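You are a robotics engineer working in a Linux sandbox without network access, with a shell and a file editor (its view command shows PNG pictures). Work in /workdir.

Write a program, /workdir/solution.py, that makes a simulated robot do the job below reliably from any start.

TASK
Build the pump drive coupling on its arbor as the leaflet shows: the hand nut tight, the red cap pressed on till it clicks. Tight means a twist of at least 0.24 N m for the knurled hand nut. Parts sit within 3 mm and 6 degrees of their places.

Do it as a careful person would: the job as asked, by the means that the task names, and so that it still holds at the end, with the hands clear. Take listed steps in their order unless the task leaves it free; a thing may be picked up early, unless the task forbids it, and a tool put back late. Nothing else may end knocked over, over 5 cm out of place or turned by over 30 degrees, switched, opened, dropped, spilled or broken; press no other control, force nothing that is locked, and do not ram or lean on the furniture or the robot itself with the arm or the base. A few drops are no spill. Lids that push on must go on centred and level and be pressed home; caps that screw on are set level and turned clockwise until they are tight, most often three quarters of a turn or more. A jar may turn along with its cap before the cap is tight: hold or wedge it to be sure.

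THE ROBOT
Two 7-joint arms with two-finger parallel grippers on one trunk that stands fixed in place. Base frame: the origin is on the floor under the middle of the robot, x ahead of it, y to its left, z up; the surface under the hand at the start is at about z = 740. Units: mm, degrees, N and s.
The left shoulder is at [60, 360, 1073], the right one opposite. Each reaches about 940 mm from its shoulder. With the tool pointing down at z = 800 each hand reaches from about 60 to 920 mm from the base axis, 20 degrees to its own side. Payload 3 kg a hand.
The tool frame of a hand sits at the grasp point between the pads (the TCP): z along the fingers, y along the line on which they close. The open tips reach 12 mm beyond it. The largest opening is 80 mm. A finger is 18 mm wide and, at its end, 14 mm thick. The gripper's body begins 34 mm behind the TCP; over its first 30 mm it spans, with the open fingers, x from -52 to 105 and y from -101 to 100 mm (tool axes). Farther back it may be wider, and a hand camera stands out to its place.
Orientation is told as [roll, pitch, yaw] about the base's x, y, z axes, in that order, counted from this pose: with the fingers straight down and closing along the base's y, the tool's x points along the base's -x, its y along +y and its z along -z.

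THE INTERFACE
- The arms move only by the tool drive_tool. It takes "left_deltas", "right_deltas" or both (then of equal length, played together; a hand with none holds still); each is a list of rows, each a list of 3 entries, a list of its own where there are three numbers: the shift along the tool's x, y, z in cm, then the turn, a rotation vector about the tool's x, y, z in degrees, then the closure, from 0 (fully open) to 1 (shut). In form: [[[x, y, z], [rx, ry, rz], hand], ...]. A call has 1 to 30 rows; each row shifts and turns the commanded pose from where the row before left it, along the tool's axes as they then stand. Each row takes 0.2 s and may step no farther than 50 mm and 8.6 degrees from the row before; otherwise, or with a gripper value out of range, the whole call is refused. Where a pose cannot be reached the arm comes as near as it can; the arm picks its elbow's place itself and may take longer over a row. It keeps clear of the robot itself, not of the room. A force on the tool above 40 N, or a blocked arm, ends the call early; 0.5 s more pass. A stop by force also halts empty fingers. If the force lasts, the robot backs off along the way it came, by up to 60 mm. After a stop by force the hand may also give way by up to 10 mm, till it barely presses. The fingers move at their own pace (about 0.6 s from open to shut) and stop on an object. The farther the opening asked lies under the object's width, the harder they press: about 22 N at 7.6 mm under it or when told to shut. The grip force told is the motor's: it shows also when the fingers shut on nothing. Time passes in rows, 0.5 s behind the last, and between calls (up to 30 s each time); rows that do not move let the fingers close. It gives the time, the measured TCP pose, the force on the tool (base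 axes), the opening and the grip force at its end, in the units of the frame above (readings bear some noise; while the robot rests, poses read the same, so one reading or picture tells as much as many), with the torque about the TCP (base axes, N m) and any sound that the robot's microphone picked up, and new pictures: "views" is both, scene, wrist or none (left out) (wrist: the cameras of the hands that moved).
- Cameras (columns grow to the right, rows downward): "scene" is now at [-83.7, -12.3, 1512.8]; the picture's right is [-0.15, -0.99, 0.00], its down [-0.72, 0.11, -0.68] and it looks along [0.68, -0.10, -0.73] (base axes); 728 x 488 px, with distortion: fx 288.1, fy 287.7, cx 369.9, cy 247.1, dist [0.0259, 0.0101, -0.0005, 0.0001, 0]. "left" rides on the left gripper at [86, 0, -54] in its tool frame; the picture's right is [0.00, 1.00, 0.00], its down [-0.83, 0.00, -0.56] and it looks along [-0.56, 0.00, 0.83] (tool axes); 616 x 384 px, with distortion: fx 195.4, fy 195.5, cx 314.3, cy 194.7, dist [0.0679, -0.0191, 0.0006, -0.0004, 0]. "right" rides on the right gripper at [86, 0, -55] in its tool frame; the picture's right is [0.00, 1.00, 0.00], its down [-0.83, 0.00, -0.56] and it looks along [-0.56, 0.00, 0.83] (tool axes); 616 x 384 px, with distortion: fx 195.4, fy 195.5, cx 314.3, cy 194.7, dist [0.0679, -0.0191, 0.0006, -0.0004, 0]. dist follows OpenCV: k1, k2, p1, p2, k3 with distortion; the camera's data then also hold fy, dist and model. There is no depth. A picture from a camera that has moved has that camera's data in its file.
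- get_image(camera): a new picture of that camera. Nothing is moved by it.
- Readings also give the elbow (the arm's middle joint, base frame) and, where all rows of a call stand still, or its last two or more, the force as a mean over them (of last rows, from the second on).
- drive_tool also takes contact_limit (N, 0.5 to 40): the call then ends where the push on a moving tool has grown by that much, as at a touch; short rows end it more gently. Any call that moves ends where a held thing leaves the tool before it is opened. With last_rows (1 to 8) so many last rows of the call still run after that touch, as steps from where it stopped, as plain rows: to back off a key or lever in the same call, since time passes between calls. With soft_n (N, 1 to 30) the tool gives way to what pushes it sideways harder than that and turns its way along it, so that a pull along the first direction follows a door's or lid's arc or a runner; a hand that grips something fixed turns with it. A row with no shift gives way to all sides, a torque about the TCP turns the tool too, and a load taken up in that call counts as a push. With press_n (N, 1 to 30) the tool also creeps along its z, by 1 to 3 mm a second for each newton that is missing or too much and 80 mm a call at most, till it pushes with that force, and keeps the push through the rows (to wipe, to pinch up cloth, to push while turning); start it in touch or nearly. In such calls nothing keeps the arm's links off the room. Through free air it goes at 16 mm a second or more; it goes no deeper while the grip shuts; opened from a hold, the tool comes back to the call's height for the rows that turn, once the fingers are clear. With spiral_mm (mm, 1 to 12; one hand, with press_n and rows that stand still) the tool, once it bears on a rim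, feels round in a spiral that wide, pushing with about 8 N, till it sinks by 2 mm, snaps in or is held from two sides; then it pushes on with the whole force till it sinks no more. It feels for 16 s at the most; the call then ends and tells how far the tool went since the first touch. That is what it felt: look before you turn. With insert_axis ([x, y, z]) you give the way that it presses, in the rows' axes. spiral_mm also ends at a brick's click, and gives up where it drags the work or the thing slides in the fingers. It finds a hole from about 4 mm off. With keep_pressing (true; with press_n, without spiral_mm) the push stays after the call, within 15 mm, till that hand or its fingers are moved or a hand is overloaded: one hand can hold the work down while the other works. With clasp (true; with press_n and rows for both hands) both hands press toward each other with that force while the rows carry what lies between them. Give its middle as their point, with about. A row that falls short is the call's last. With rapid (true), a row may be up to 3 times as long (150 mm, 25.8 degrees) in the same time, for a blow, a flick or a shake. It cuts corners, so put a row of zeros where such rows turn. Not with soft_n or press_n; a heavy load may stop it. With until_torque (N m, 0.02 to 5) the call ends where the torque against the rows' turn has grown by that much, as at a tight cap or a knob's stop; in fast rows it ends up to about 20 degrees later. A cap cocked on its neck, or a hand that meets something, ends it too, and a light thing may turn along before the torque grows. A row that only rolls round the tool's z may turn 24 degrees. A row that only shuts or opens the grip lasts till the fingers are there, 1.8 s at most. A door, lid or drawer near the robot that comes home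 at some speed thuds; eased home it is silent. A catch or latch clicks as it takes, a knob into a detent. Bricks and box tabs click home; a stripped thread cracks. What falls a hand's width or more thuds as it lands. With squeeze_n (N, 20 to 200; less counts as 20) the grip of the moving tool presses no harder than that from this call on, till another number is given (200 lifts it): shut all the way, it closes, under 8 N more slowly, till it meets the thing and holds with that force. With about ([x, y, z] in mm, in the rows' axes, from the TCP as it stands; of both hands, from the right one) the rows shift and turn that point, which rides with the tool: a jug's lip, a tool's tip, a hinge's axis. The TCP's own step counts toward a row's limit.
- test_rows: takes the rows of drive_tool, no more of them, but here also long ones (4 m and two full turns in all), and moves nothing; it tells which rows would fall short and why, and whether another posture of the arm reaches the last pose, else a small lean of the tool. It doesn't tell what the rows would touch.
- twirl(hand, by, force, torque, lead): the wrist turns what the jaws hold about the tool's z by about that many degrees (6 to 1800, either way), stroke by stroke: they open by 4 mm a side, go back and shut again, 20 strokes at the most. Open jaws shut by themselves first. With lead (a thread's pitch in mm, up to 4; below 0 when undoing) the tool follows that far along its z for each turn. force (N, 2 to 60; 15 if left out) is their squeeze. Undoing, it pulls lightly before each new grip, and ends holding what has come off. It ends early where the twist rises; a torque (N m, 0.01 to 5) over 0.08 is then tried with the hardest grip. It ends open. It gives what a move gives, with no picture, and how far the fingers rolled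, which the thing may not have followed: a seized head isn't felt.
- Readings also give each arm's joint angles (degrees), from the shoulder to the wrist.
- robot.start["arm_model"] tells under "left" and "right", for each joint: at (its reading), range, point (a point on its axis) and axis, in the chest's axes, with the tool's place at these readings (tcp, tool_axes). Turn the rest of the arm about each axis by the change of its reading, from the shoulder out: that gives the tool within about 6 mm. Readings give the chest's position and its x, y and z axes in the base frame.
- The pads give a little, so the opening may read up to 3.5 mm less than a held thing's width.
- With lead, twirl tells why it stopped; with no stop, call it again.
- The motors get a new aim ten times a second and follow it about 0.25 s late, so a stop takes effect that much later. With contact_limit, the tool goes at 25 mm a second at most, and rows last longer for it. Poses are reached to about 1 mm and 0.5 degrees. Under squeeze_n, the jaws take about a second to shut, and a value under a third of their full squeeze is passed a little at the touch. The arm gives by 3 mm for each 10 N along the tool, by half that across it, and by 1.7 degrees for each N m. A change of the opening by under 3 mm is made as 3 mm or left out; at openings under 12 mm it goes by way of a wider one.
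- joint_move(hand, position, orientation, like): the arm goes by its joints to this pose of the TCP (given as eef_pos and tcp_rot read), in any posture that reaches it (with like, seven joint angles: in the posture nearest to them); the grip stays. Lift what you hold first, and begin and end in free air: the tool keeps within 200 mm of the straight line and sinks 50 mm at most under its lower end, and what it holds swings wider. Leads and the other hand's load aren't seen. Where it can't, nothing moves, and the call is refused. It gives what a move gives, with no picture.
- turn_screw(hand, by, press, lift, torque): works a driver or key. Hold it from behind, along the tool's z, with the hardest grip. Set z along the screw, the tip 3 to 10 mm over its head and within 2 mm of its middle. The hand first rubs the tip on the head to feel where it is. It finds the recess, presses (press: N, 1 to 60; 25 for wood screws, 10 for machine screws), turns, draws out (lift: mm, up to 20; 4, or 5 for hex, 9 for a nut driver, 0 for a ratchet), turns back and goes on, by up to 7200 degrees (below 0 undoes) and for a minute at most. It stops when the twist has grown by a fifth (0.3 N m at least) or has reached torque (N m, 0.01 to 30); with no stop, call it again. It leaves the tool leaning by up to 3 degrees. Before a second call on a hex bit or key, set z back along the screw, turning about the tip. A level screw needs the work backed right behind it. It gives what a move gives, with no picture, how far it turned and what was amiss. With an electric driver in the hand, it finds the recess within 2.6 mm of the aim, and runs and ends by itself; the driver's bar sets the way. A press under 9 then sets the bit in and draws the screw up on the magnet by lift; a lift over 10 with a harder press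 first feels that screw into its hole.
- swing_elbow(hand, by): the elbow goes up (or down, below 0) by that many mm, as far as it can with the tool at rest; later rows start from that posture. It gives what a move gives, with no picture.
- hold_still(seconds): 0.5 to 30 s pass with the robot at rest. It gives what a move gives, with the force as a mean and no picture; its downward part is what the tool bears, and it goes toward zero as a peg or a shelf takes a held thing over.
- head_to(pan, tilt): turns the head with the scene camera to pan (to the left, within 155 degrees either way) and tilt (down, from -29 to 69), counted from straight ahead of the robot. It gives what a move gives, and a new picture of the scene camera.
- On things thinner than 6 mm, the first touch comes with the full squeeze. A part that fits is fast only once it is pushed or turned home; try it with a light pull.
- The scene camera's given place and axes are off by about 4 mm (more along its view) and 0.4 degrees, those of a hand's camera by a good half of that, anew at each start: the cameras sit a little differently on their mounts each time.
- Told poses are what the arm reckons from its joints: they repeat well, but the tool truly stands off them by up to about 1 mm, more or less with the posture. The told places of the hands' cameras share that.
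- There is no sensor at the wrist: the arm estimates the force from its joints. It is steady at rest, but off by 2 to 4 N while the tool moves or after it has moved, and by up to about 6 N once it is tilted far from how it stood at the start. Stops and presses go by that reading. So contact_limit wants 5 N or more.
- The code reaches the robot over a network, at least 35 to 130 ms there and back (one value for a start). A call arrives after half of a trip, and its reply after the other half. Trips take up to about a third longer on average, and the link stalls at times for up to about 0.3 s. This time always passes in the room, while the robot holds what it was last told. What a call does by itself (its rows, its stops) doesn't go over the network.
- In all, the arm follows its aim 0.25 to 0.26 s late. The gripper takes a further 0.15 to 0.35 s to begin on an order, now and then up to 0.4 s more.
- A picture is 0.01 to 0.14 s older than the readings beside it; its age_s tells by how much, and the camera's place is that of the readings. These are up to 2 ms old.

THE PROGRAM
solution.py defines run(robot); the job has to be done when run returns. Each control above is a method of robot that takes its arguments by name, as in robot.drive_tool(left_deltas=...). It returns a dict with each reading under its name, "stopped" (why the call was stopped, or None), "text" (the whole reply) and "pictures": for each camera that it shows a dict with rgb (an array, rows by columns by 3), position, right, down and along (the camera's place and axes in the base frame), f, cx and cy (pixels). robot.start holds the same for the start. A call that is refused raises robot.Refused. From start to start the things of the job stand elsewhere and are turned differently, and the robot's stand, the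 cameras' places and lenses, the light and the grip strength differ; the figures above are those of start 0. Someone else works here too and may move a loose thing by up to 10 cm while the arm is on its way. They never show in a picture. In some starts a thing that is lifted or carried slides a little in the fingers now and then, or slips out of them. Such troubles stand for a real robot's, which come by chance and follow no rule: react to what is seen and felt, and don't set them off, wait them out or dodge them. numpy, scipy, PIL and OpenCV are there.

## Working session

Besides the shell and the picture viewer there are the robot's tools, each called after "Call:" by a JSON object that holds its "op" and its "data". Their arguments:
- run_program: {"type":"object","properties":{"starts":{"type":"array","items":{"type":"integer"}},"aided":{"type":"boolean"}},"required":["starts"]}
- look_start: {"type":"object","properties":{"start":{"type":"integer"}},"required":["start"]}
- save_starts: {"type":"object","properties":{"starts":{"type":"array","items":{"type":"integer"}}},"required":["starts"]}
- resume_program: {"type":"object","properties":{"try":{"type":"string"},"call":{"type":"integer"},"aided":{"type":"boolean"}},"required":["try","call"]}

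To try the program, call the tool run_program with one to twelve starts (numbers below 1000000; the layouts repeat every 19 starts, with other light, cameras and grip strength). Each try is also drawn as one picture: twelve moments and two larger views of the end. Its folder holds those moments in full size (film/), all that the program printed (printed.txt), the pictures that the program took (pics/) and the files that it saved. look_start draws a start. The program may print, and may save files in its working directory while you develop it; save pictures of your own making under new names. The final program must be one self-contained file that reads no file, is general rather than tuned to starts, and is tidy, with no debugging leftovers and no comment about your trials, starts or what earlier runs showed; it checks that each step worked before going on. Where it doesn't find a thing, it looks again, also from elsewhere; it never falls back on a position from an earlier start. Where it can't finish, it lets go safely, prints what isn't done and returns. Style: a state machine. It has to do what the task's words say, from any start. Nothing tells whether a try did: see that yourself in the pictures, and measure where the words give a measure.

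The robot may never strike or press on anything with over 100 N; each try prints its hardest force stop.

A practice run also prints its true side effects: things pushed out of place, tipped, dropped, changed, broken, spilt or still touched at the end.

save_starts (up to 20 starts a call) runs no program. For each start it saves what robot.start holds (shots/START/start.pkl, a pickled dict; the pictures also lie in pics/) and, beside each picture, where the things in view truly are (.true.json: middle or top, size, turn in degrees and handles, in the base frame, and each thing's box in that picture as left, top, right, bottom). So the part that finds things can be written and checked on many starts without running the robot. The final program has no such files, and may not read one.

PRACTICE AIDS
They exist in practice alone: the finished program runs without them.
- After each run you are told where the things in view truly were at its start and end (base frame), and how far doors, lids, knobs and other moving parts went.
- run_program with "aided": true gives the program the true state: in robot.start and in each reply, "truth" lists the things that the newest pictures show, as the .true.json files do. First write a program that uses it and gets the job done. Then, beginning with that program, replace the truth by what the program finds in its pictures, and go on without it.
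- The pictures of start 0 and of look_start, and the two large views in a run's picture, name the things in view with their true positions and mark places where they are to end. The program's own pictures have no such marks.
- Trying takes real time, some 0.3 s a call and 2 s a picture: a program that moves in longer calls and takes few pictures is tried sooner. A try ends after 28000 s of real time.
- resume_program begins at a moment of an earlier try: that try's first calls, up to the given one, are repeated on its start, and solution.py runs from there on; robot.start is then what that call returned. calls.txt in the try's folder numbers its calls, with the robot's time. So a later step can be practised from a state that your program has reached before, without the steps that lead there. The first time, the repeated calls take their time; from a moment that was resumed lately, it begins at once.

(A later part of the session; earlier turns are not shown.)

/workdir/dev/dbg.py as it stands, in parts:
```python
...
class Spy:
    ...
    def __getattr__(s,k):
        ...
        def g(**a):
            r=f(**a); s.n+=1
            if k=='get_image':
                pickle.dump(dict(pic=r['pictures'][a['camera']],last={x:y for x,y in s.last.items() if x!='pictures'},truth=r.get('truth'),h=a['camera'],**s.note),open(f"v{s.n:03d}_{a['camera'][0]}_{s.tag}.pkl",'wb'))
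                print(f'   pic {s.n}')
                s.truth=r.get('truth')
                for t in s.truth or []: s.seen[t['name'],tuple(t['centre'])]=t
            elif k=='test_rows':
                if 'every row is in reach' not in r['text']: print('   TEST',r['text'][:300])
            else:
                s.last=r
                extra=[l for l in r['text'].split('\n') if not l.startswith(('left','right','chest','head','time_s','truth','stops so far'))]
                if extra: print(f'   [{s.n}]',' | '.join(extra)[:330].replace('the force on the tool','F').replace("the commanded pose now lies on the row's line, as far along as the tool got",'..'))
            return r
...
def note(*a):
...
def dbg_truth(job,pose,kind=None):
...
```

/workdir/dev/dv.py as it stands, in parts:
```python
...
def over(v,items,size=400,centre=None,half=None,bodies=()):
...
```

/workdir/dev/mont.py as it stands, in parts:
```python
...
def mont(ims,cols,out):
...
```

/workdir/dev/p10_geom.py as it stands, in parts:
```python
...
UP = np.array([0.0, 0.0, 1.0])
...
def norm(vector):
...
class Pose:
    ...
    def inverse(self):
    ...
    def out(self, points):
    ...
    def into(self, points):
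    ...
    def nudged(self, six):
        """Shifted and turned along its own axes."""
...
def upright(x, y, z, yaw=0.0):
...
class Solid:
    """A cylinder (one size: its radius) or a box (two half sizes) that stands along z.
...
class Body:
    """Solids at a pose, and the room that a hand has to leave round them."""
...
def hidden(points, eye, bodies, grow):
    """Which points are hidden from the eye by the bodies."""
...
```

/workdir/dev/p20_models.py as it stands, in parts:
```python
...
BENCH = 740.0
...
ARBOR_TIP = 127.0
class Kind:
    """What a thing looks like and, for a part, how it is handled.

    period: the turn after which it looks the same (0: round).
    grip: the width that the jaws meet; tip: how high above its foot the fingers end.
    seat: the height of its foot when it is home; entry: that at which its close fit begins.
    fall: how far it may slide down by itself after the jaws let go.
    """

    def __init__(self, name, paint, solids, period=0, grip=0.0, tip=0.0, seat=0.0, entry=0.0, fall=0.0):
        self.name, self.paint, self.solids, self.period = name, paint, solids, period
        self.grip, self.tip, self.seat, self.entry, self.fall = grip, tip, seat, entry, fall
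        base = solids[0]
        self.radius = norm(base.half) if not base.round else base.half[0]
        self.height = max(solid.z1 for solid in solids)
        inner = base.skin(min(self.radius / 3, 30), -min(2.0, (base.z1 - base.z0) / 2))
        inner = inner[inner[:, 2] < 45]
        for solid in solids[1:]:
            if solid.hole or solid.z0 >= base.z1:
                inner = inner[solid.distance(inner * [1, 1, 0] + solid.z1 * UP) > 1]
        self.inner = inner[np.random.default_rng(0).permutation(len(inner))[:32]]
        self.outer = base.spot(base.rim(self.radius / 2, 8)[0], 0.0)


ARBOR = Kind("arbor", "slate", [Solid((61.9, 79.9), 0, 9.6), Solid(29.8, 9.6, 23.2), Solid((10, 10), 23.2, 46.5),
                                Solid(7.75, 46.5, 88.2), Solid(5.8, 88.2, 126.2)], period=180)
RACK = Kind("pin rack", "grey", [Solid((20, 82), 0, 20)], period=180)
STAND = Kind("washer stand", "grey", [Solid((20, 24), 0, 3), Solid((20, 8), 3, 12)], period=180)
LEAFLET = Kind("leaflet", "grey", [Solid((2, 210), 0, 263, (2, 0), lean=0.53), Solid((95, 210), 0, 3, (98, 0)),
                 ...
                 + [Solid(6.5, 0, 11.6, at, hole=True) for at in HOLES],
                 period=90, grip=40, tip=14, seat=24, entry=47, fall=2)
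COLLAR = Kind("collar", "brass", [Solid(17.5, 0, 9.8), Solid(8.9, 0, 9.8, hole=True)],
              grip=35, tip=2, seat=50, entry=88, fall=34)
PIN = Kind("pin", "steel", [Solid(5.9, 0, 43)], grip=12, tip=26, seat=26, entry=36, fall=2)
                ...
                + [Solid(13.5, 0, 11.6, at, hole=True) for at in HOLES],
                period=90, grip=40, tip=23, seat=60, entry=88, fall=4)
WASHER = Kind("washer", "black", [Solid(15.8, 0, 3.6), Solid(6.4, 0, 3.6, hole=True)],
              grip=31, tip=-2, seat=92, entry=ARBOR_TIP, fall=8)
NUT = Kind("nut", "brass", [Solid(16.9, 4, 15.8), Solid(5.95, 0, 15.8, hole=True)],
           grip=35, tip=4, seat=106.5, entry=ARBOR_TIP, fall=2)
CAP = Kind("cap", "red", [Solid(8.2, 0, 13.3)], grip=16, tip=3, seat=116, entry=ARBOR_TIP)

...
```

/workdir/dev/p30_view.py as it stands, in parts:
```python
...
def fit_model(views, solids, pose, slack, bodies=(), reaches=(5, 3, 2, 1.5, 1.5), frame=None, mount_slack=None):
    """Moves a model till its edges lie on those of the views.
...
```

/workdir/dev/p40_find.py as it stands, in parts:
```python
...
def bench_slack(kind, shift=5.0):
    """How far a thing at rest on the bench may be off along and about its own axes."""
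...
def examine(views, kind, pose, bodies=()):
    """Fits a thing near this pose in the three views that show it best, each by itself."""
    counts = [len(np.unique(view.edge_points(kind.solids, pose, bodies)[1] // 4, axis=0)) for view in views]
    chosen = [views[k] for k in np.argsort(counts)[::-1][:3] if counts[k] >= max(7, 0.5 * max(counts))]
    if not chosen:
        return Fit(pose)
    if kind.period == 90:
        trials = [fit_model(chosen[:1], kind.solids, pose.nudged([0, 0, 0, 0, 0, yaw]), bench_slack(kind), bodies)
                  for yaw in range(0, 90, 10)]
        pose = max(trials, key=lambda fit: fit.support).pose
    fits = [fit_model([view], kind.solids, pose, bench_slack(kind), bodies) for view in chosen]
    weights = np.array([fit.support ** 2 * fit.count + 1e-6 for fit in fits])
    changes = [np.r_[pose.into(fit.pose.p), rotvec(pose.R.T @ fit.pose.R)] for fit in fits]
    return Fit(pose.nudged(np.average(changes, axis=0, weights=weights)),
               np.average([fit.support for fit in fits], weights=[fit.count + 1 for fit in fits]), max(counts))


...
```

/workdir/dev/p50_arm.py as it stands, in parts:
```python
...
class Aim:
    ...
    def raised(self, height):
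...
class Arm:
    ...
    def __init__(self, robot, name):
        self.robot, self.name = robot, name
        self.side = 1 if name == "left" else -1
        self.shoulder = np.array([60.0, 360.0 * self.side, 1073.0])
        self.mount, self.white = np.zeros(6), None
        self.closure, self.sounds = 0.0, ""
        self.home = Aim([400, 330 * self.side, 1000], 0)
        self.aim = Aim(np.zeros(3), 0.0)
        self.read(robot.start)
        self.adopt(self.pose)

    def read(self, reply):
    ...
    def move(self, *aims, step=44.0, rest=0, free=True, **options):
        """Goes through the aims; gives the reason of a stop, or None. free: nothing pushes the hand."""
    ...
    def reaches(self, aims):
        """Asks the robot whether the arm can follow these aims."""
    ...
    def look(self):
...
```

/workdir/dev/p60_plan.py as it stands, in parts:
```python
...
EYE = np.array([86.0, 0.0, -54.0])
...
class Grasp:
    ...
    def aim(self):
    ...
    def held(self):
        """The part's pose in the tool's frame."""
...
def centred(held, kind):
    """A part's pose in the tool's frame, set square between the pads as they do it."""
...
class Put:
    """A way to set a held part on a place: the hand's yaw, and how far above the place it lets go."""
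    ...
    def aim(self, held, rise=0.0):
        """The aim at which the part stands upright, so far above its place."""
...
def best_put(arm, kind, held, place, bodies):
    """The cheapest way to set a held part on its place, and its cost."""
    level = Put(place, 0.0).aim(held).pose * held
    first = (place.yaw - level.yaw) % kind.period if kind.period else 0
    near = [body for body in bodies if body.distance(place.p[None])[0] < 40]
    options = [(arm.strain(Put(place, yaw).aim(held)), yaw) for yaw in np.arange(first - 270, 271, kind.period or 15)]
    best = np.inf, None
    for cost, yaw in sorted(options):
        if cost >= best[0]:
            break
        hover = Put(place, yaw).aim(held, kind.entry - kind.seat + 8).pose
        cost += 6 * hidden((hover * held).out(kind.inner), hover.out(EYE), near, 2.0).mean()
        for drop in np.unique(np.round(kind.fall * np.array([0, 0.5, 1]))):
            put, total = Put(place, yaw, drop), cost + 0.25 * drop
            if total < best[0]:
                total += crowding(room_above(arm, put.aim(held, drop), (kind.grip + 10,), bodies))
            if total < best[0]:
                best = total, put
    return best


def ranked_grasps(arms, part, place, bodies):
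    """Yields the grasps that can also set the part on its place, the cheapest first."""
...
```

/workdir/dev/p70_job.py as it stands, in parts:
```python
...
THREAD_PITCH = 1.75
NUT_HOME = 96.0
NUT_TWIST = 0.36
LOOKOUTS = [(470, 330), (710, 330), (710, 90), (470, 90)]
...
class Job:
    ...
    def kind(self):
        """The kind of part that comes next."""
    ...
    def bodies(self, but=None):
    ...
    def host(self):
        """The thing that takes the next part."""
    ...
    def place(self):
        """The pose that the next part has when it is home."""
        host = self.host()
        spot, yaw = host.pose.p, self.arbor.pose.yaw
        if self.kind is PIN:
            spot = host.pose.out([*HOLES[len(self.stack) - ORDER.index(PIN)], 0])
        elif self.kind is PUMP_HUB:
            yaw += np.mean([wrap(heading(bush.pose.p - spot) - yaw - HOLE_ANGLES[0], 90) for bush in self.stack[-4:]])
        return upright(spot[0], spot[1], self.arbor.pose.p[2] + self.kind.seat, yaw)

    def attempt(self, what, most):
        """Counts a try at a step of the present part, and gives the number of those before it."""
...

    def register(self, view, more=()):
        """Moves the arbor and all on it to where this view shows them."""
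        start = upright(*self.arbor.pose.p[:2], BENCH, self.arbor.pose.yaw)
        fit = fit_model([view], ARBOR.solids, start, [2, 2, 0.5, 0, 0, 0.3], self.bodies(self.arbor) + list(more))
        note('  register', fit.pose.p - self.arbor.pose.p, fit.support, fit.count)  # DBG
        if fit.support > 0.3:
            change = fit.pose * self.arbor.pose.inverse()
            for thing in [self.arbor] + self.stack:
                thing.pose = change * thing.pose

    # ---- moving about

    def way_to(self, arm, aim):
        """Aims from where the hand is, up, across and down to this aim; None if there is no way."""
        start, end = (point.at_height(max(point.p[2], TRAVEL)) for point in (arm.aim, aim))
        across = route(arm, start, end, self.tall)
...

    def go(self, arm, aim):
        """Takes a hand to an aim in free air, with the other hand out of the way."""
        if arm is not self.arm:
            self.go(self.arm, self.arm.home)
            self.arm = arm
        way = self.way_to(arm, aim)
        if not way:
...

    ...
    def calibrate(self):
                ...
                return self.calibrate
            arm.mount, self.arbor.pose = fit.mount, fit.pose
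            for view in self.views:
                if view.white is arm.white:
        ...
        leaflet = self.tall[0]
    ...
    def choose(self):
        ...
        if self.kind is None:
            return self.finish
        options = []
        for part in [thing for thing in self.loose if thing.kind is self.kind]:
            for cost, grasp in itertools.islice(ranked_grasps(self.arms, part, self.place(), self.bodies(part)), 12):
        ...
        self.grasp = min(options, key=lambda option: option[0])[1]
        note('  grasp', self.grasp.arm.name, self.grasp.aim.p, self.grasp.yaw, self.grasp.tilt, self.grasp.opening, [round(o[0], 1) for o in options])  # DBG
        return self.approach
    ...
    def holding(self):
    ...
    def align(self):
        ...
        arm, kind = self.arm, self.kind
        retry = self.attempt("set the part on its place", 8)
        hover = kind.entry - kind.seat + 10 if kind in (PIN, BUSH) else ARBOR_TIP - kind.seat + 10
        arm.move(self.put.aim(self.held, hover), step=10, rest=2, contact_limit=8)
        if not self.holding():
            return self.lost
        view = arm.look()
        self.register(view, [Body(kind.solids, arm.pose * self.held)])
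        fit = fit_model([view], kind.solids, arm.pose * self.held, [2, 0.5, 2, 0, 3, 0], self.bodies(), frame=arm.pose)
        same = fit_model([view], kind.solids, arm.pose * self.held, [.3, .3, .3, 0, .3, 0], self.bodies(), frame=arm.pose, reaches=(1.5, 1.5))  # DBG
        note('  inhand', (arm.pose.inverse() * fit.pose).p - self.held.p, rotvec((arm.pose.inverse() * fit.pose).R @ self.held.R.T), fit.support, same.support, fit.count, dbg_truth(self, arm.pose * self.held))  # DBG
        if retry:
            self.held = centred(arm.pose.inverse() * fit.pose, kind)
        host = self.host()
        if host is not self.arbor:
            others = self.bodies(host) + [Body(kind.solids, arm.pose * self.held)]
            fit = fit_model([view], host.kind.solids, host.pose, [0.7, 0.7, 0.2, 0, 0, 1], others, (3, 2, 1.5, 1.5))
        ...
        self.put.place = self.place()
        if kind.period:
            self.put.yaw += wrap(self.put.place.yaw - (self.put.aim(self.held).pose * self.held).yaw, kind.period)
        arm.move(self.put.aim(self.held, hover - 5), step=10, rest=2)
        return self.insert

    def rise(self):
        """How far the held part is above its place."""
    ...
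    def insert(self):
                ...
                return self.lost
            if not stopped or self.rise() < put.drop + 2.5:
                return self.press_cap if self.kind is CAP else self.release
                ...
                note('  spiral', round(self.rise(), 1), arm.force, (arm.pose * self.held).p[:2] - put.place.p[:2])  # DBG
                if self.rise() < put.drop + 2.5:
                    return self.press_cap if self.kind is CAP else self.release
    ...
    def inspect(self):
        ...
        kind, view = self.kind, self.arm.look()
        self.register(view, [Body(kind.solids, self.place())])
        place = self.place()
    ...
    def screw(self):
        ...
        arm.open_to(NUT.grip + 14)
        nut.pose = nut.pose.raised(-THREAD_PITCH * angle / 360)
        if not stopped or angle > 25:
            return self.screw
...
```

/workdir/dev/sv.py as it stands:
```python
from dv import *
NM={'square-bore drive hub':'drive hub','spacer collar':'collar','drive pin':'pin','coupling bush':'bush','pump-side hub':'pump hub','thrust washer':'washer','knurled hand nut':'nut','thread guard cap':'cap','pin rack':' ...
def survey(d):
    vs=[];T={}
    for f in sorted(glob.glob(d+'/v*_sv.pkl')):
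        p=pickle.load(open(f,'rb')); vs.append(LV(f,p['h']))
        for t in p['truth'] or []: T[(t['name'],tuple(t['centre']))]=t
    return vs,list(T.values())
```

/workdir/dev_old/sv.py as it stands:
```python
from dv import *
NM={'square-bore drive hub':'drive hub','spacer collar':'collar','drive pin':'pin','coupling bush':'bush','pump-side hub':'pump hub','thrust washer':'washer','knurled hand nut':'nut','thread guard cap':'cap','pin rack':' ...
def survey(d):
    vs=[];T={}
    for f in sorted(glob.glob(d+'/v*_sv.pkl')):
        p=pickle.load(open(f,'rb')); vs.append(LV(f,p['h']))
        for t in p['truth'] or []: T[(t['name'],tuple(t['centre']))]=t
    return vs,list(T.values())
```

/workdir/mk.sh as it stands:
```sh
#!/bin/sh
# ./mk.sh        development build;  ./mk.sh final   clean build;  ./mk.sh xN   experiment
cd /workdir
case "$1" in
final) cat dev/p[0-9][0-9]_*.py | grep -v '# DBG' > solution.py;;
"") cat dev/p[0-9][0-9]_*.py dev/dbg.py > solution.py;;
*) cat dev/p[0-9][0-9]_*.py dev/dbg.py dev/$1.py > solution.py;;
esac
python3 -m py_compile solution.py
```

```bash
cd /workdir/dev && cat > t10.py <<'E'
from sv import *
ims=[]
for d in ['../runs/012_start19','../runs/012_start22']:
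    vs,T=survey(d); t=[t for t in T if t['name']=='pin rack'][0]; print(t)
    P=upright(*t['centre'][:2],BENCH,t['yaw']+90)
    for v in sorted(vs,key=lambda v:norm(v.eye-P.p))[:4]: ims.append(over(v,[(RACK.solids,P)],300))
mont(ims,4,'../pics/m.png')
E
python3 t10.py
```

```text
{'name': 'pin rack', 'centre': [725.0, 140.0, 750.0], 'size': [164.0, 40.0, 20.0], 'yaw': -90.0, 'tilt': 0, 'foot_top_z': [740.0, 760.0]}
{'name': 'pin rack', 'centre': [775.0, 190.0, 750.0], 'size': [164.0, 40.0, 20.0], 'yaw': -90.0, 'tilt': 0, 'foot_top_z': [740.0, 760.0]}
```

View /workdir/pics/m.png

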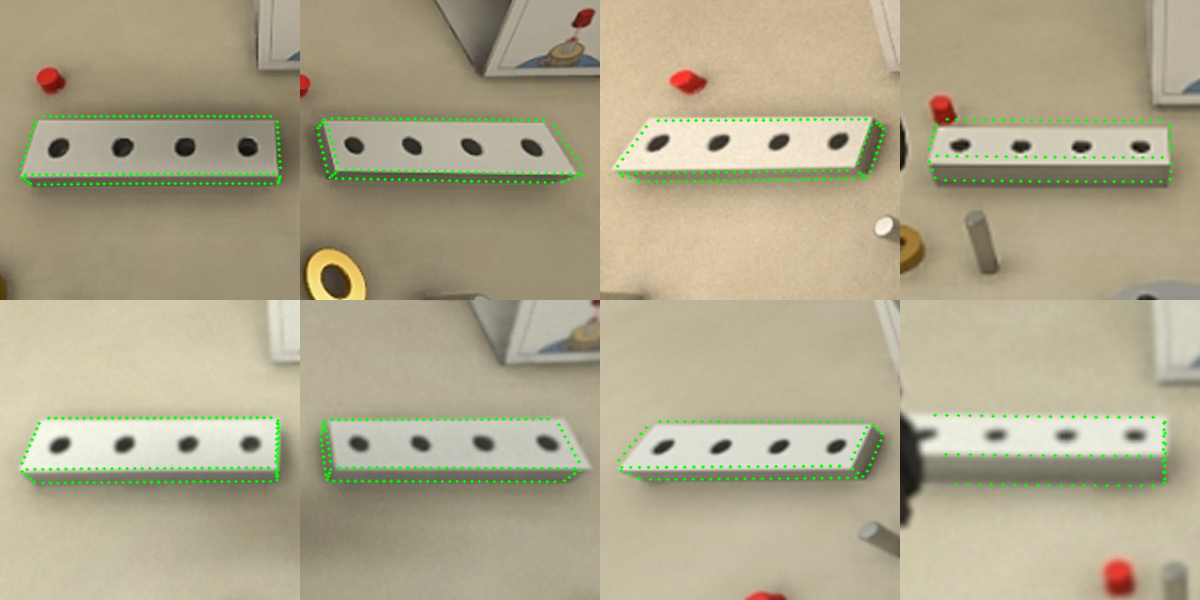

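```bash
cd /workdir && python3 - <<'E'
def sub(f,*pairs):
    s=open(f).read()
    for a,b in zip(pairs[::2],pairs[1::2]):
        assert a in s,(f,a)
        s=s.replace(a,b)
    open(f,'w').write(s)
open('dev/ed.py','w').write('''def sub(f,*pairs):
    f='/workdir/dev/'+f; s=open(f).read()
    for a,b in zip(pairs[::2],pairs[1::2]):
        assert a in s,(f,a)
        s=s.replace(a,b)
    open(f,'w').write(s)
def between(f,a,b,new):
    f='/workdir/dev/'+f; s=open(f).read(); i=s.index(a); j=s.index(b,i)
    open(f,'w').write(s[:i]+new+s[j:])
''')
E
cd dev; python3 - <<'E'
from ed import *
sub('p20_models.py','RACK = Kind("pin rack", "grey", [Solid((20, 82), 0, 20)], period=180)','''RACK = Kind("pin rack", "grey", [Solid((20, 82), 0, 20)]
            + [Solid(6.5, 0, 20, (0, y), hole=True) for y in (-63, -21, 21, 63)], period=180)''')
sub('p40_find.py','''    if kind.period == 90:
        trials = [fit_model(chosen[:1], kind.solids, pose.nudged([0, 0, 0, 0, 0, yaw]), bench_slack(kind), bodies)
                  for yaw in range(0, 90, 10)]
        pose = max(trials, key=lambda fit: fit.support).pose
''','''    if kind.period:
        nudges = [[0, 0, 0, 0, 0, yaw] for yaw in range(-40, 50, 10)] if kind.period == 90 else \\
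                 [[x, y, 0, 0, 0, 0] for x in (-8, 0, 8) for y in (-8, 0, 8)]
        trials = [fit_model(chosen[:1], kind.solids, pose.nudged(nudge), bench_slack(kind), bodies) for nudge in nudges]
        pose = max(trials, key=lambda fit: fit.support).pose
''')
sub('p60_plan.py','''        hover = Put(place, yaw).aim(held, kind.entry - kind.seat + 8).pose
        cost += 6 * hidden((hover * held).out(kind.inner), hover.out(EYE), near, 2.0).mean()
''','''        hover = Put(place, yaw).aim(held, kind.hover).pose
        watched = np.vstack([(hover * held).out(kind.inner), place.out(kind.inner * [1, 1, 0] + kind.height * UP)])
        cost += 12 * hidden(watched, hover.out(EYE), near, 2.0).mean()
''')
sub('p20_models.py','''seat: the height of its foot when it is home; entry: that at which its close fit begins.''','''seat: the height of its foot when it is home; entry: that of the top of what it goes on or into.''',
'''        self.grip, self.tip, self.seat, self.entry, self.fall = grip, tip, seat, entry, fall
''','''        self.grip, self.tip, self.seat, self.fall = grip, tip, seat, fall
        self.hover = entry - seat + 12
''',"seat=0.0, entry=0.0, fall=0.0):","seat=0.0,\n                 entry=ARBOR_TIP, fall=0.0):","seat=24, entry=47, ","seat=24, ","seat=50, entry=88, ","seat=50, ","seat=60, entry=88, ","seat=60, ","seat=92, entry=ARBOR_TIP, ","seat=92, ","106.5, entry=ARBOR_TIP, ","106.5, ","seat=116, entry=ARBOR_TIP","seat=116")
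between('p70_job.py','    def register','    # ---- moving','''    def shift_arbor(self, pose):
        change = pose * self.arbor.pose.inverse()
        for thing in [self.arbor] + self.stack:
            thing.pose = change * thing.pose
        self.arm.arbor = pose

    def register(self, view, part):
        """Moves the arbor and all on it to where this view shows them."""
        start = upright(*self.arbor.pose.p[:2], BENCH, self.arbor.pose.yaw)
        fit = fit_model([view], ARBOR.solids, start, [3, 3, 0.5, 0, 0, 0.3], self.bodies(self.arbor) + [part],
                        (7, 5, 3, 2, 1.5, 1.5))
        note('  register', fit.pose.p - self.arbor.pose.p, fit.support, fit.count)  # DBG
        if fit.support > 0.45 and fit.count > 40:
            self.shift_arbor(fit.pose)

''')
sub('p70_job.py','''    def go(self, arm, aim):
        """Takes a hand to an aim in free air, with the other hand out of the way."""
        if arm is not self.arm:
            self.go(self.arm, self.arm.home)
            self.arm = arm
        way''','''    def use(self, arm):
        """Makes this the working arm, and takes the other one out of its way."""
        if arm is not self.arm:
            if norm(self.arm.aim.p - self.arm.home.p) > 1:
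                self.go(self.arm, self.arm.home)
            self.arm = arm
            if arm.arbor:
                self.shift_arbor(arm.arbor)

    def go(self, arm, aim):
        """Takes a hand to an aim through free air."""
        self.use(arm)
        way''',
"arm.mount, self.arbor.pose = fit.mount, fit.pose\n","arm.mount = fit.mount\n            self.shift_arbor(fit.pose)\n",
"self.register(view, [Body(kind.solids, arm.pose * self.held)])","self.register(view, Body(kind.solids, arm.pose * self.held))",
"self.register(view, [Body(kind.solids, self.place())])","self.register(view, Body(kind.solids, self.place()))",
"NUT_TWIST = 0.36","NUT_TWIST = 0.28")
between('p70_job.py','        options = []\n        for part in [thing','        note(\'  grasp','''        def ranked(part):
            for cost, grasp in ranked_grasps(self.arms, part, self.place(), self.bodies(part)):
                yield cost + 20 * max(0.0, 0.6 - part.support), grasp

        options = heapq.merge(*[ranked(part) for part in self.loose if part.kind is self.kind], key=lambda two: two[0])
        for cost, self.grasp in itertools.islice(options, 25):
            self.use(self.grasp.arm)
            way = self.way_to(self.arm, self.grasp.aim)
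            if way and self.arm.reaches(way):
                break
        else:
            return self.survey
''')
sub('p70_job.py',"[round(o[0], 1) for o in options])","cost, self.arm.reply[self.arm.name + '_elbow'])","            return self.finish\n        def","            return self.finish\n\n        def")
between('p70_job.py',"        retry = self.attempt(\"set the part","        host = self.host()\n        if host is not",'''        self.attempt("set the part on its place", 8)
        hover = min(kind.hover, self.rise() + 8)
        arm.move(self.put.aim(self.held, hover), step=10, rest=2, contact_limit=8)
        if not self.holding():
            return self.lost
        self.robot.note = dict(kind=kind.name, held=(self.held.p, self.held.R), mount=arm.mount, white=arm.white, world=[(b.kind.name, b.pose.p, b.pose.R) for b in [self.arbor] + self.stack]); self.robot.tag = 'align'  # DBG
        view = arm.look()
        self.robot.note = dict(mount=arm.mount, white=arm.white); self.robot.tag = ''  # DBG
        self.register(view, Body(kind.solids, arm.pose * self.held))
        fit = fit_model([view], kind.solids, arm.pose * self.held, [2, 0.3, 0.5, 0, 0.5, 0], self.bodies(),
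                        frame=upright(*arm.pose.p, arm.aim.yaw))
        note('  inhand', upright(0, 0, 0, arm.aim.yaw).into(fit.pose.p - (arm.pose * self.held).p), fit.support, fit.count, dbg_truth(self, fit.pose))  # DBG
        if fit.support > 0.4:
            self.held = centred(arm.pose.inverse() * fit.pose, kind)
''')
sub('p70_job.py',"if not stopped or self.rise() < put.drop + 2.5:","if self.rise() < put.drop + 2.5:",
"        nut.pose = nut.pose.raised(-THREAD_PITCH * angle / 360)\n","        nut.pose = nut.pose.raised(max(-THREAD_PITCH * angle / 360, self.arbor.pose.p[2] + NUT_HOME - nut.pose.p[2]))\n")
sub('p50_arm.py',"self.mount, self.white = np.zeros(6), None","self.mount, self.white, self.arbor = np.zeros(6), None, None")
sub('dbg.py',"print('   TEST',r['text'][:300])","print('   TEST',r['text'][:150].replace('would fall short',''))")
E
cd ..; ./mk.sh
```

```text
(no output)
```

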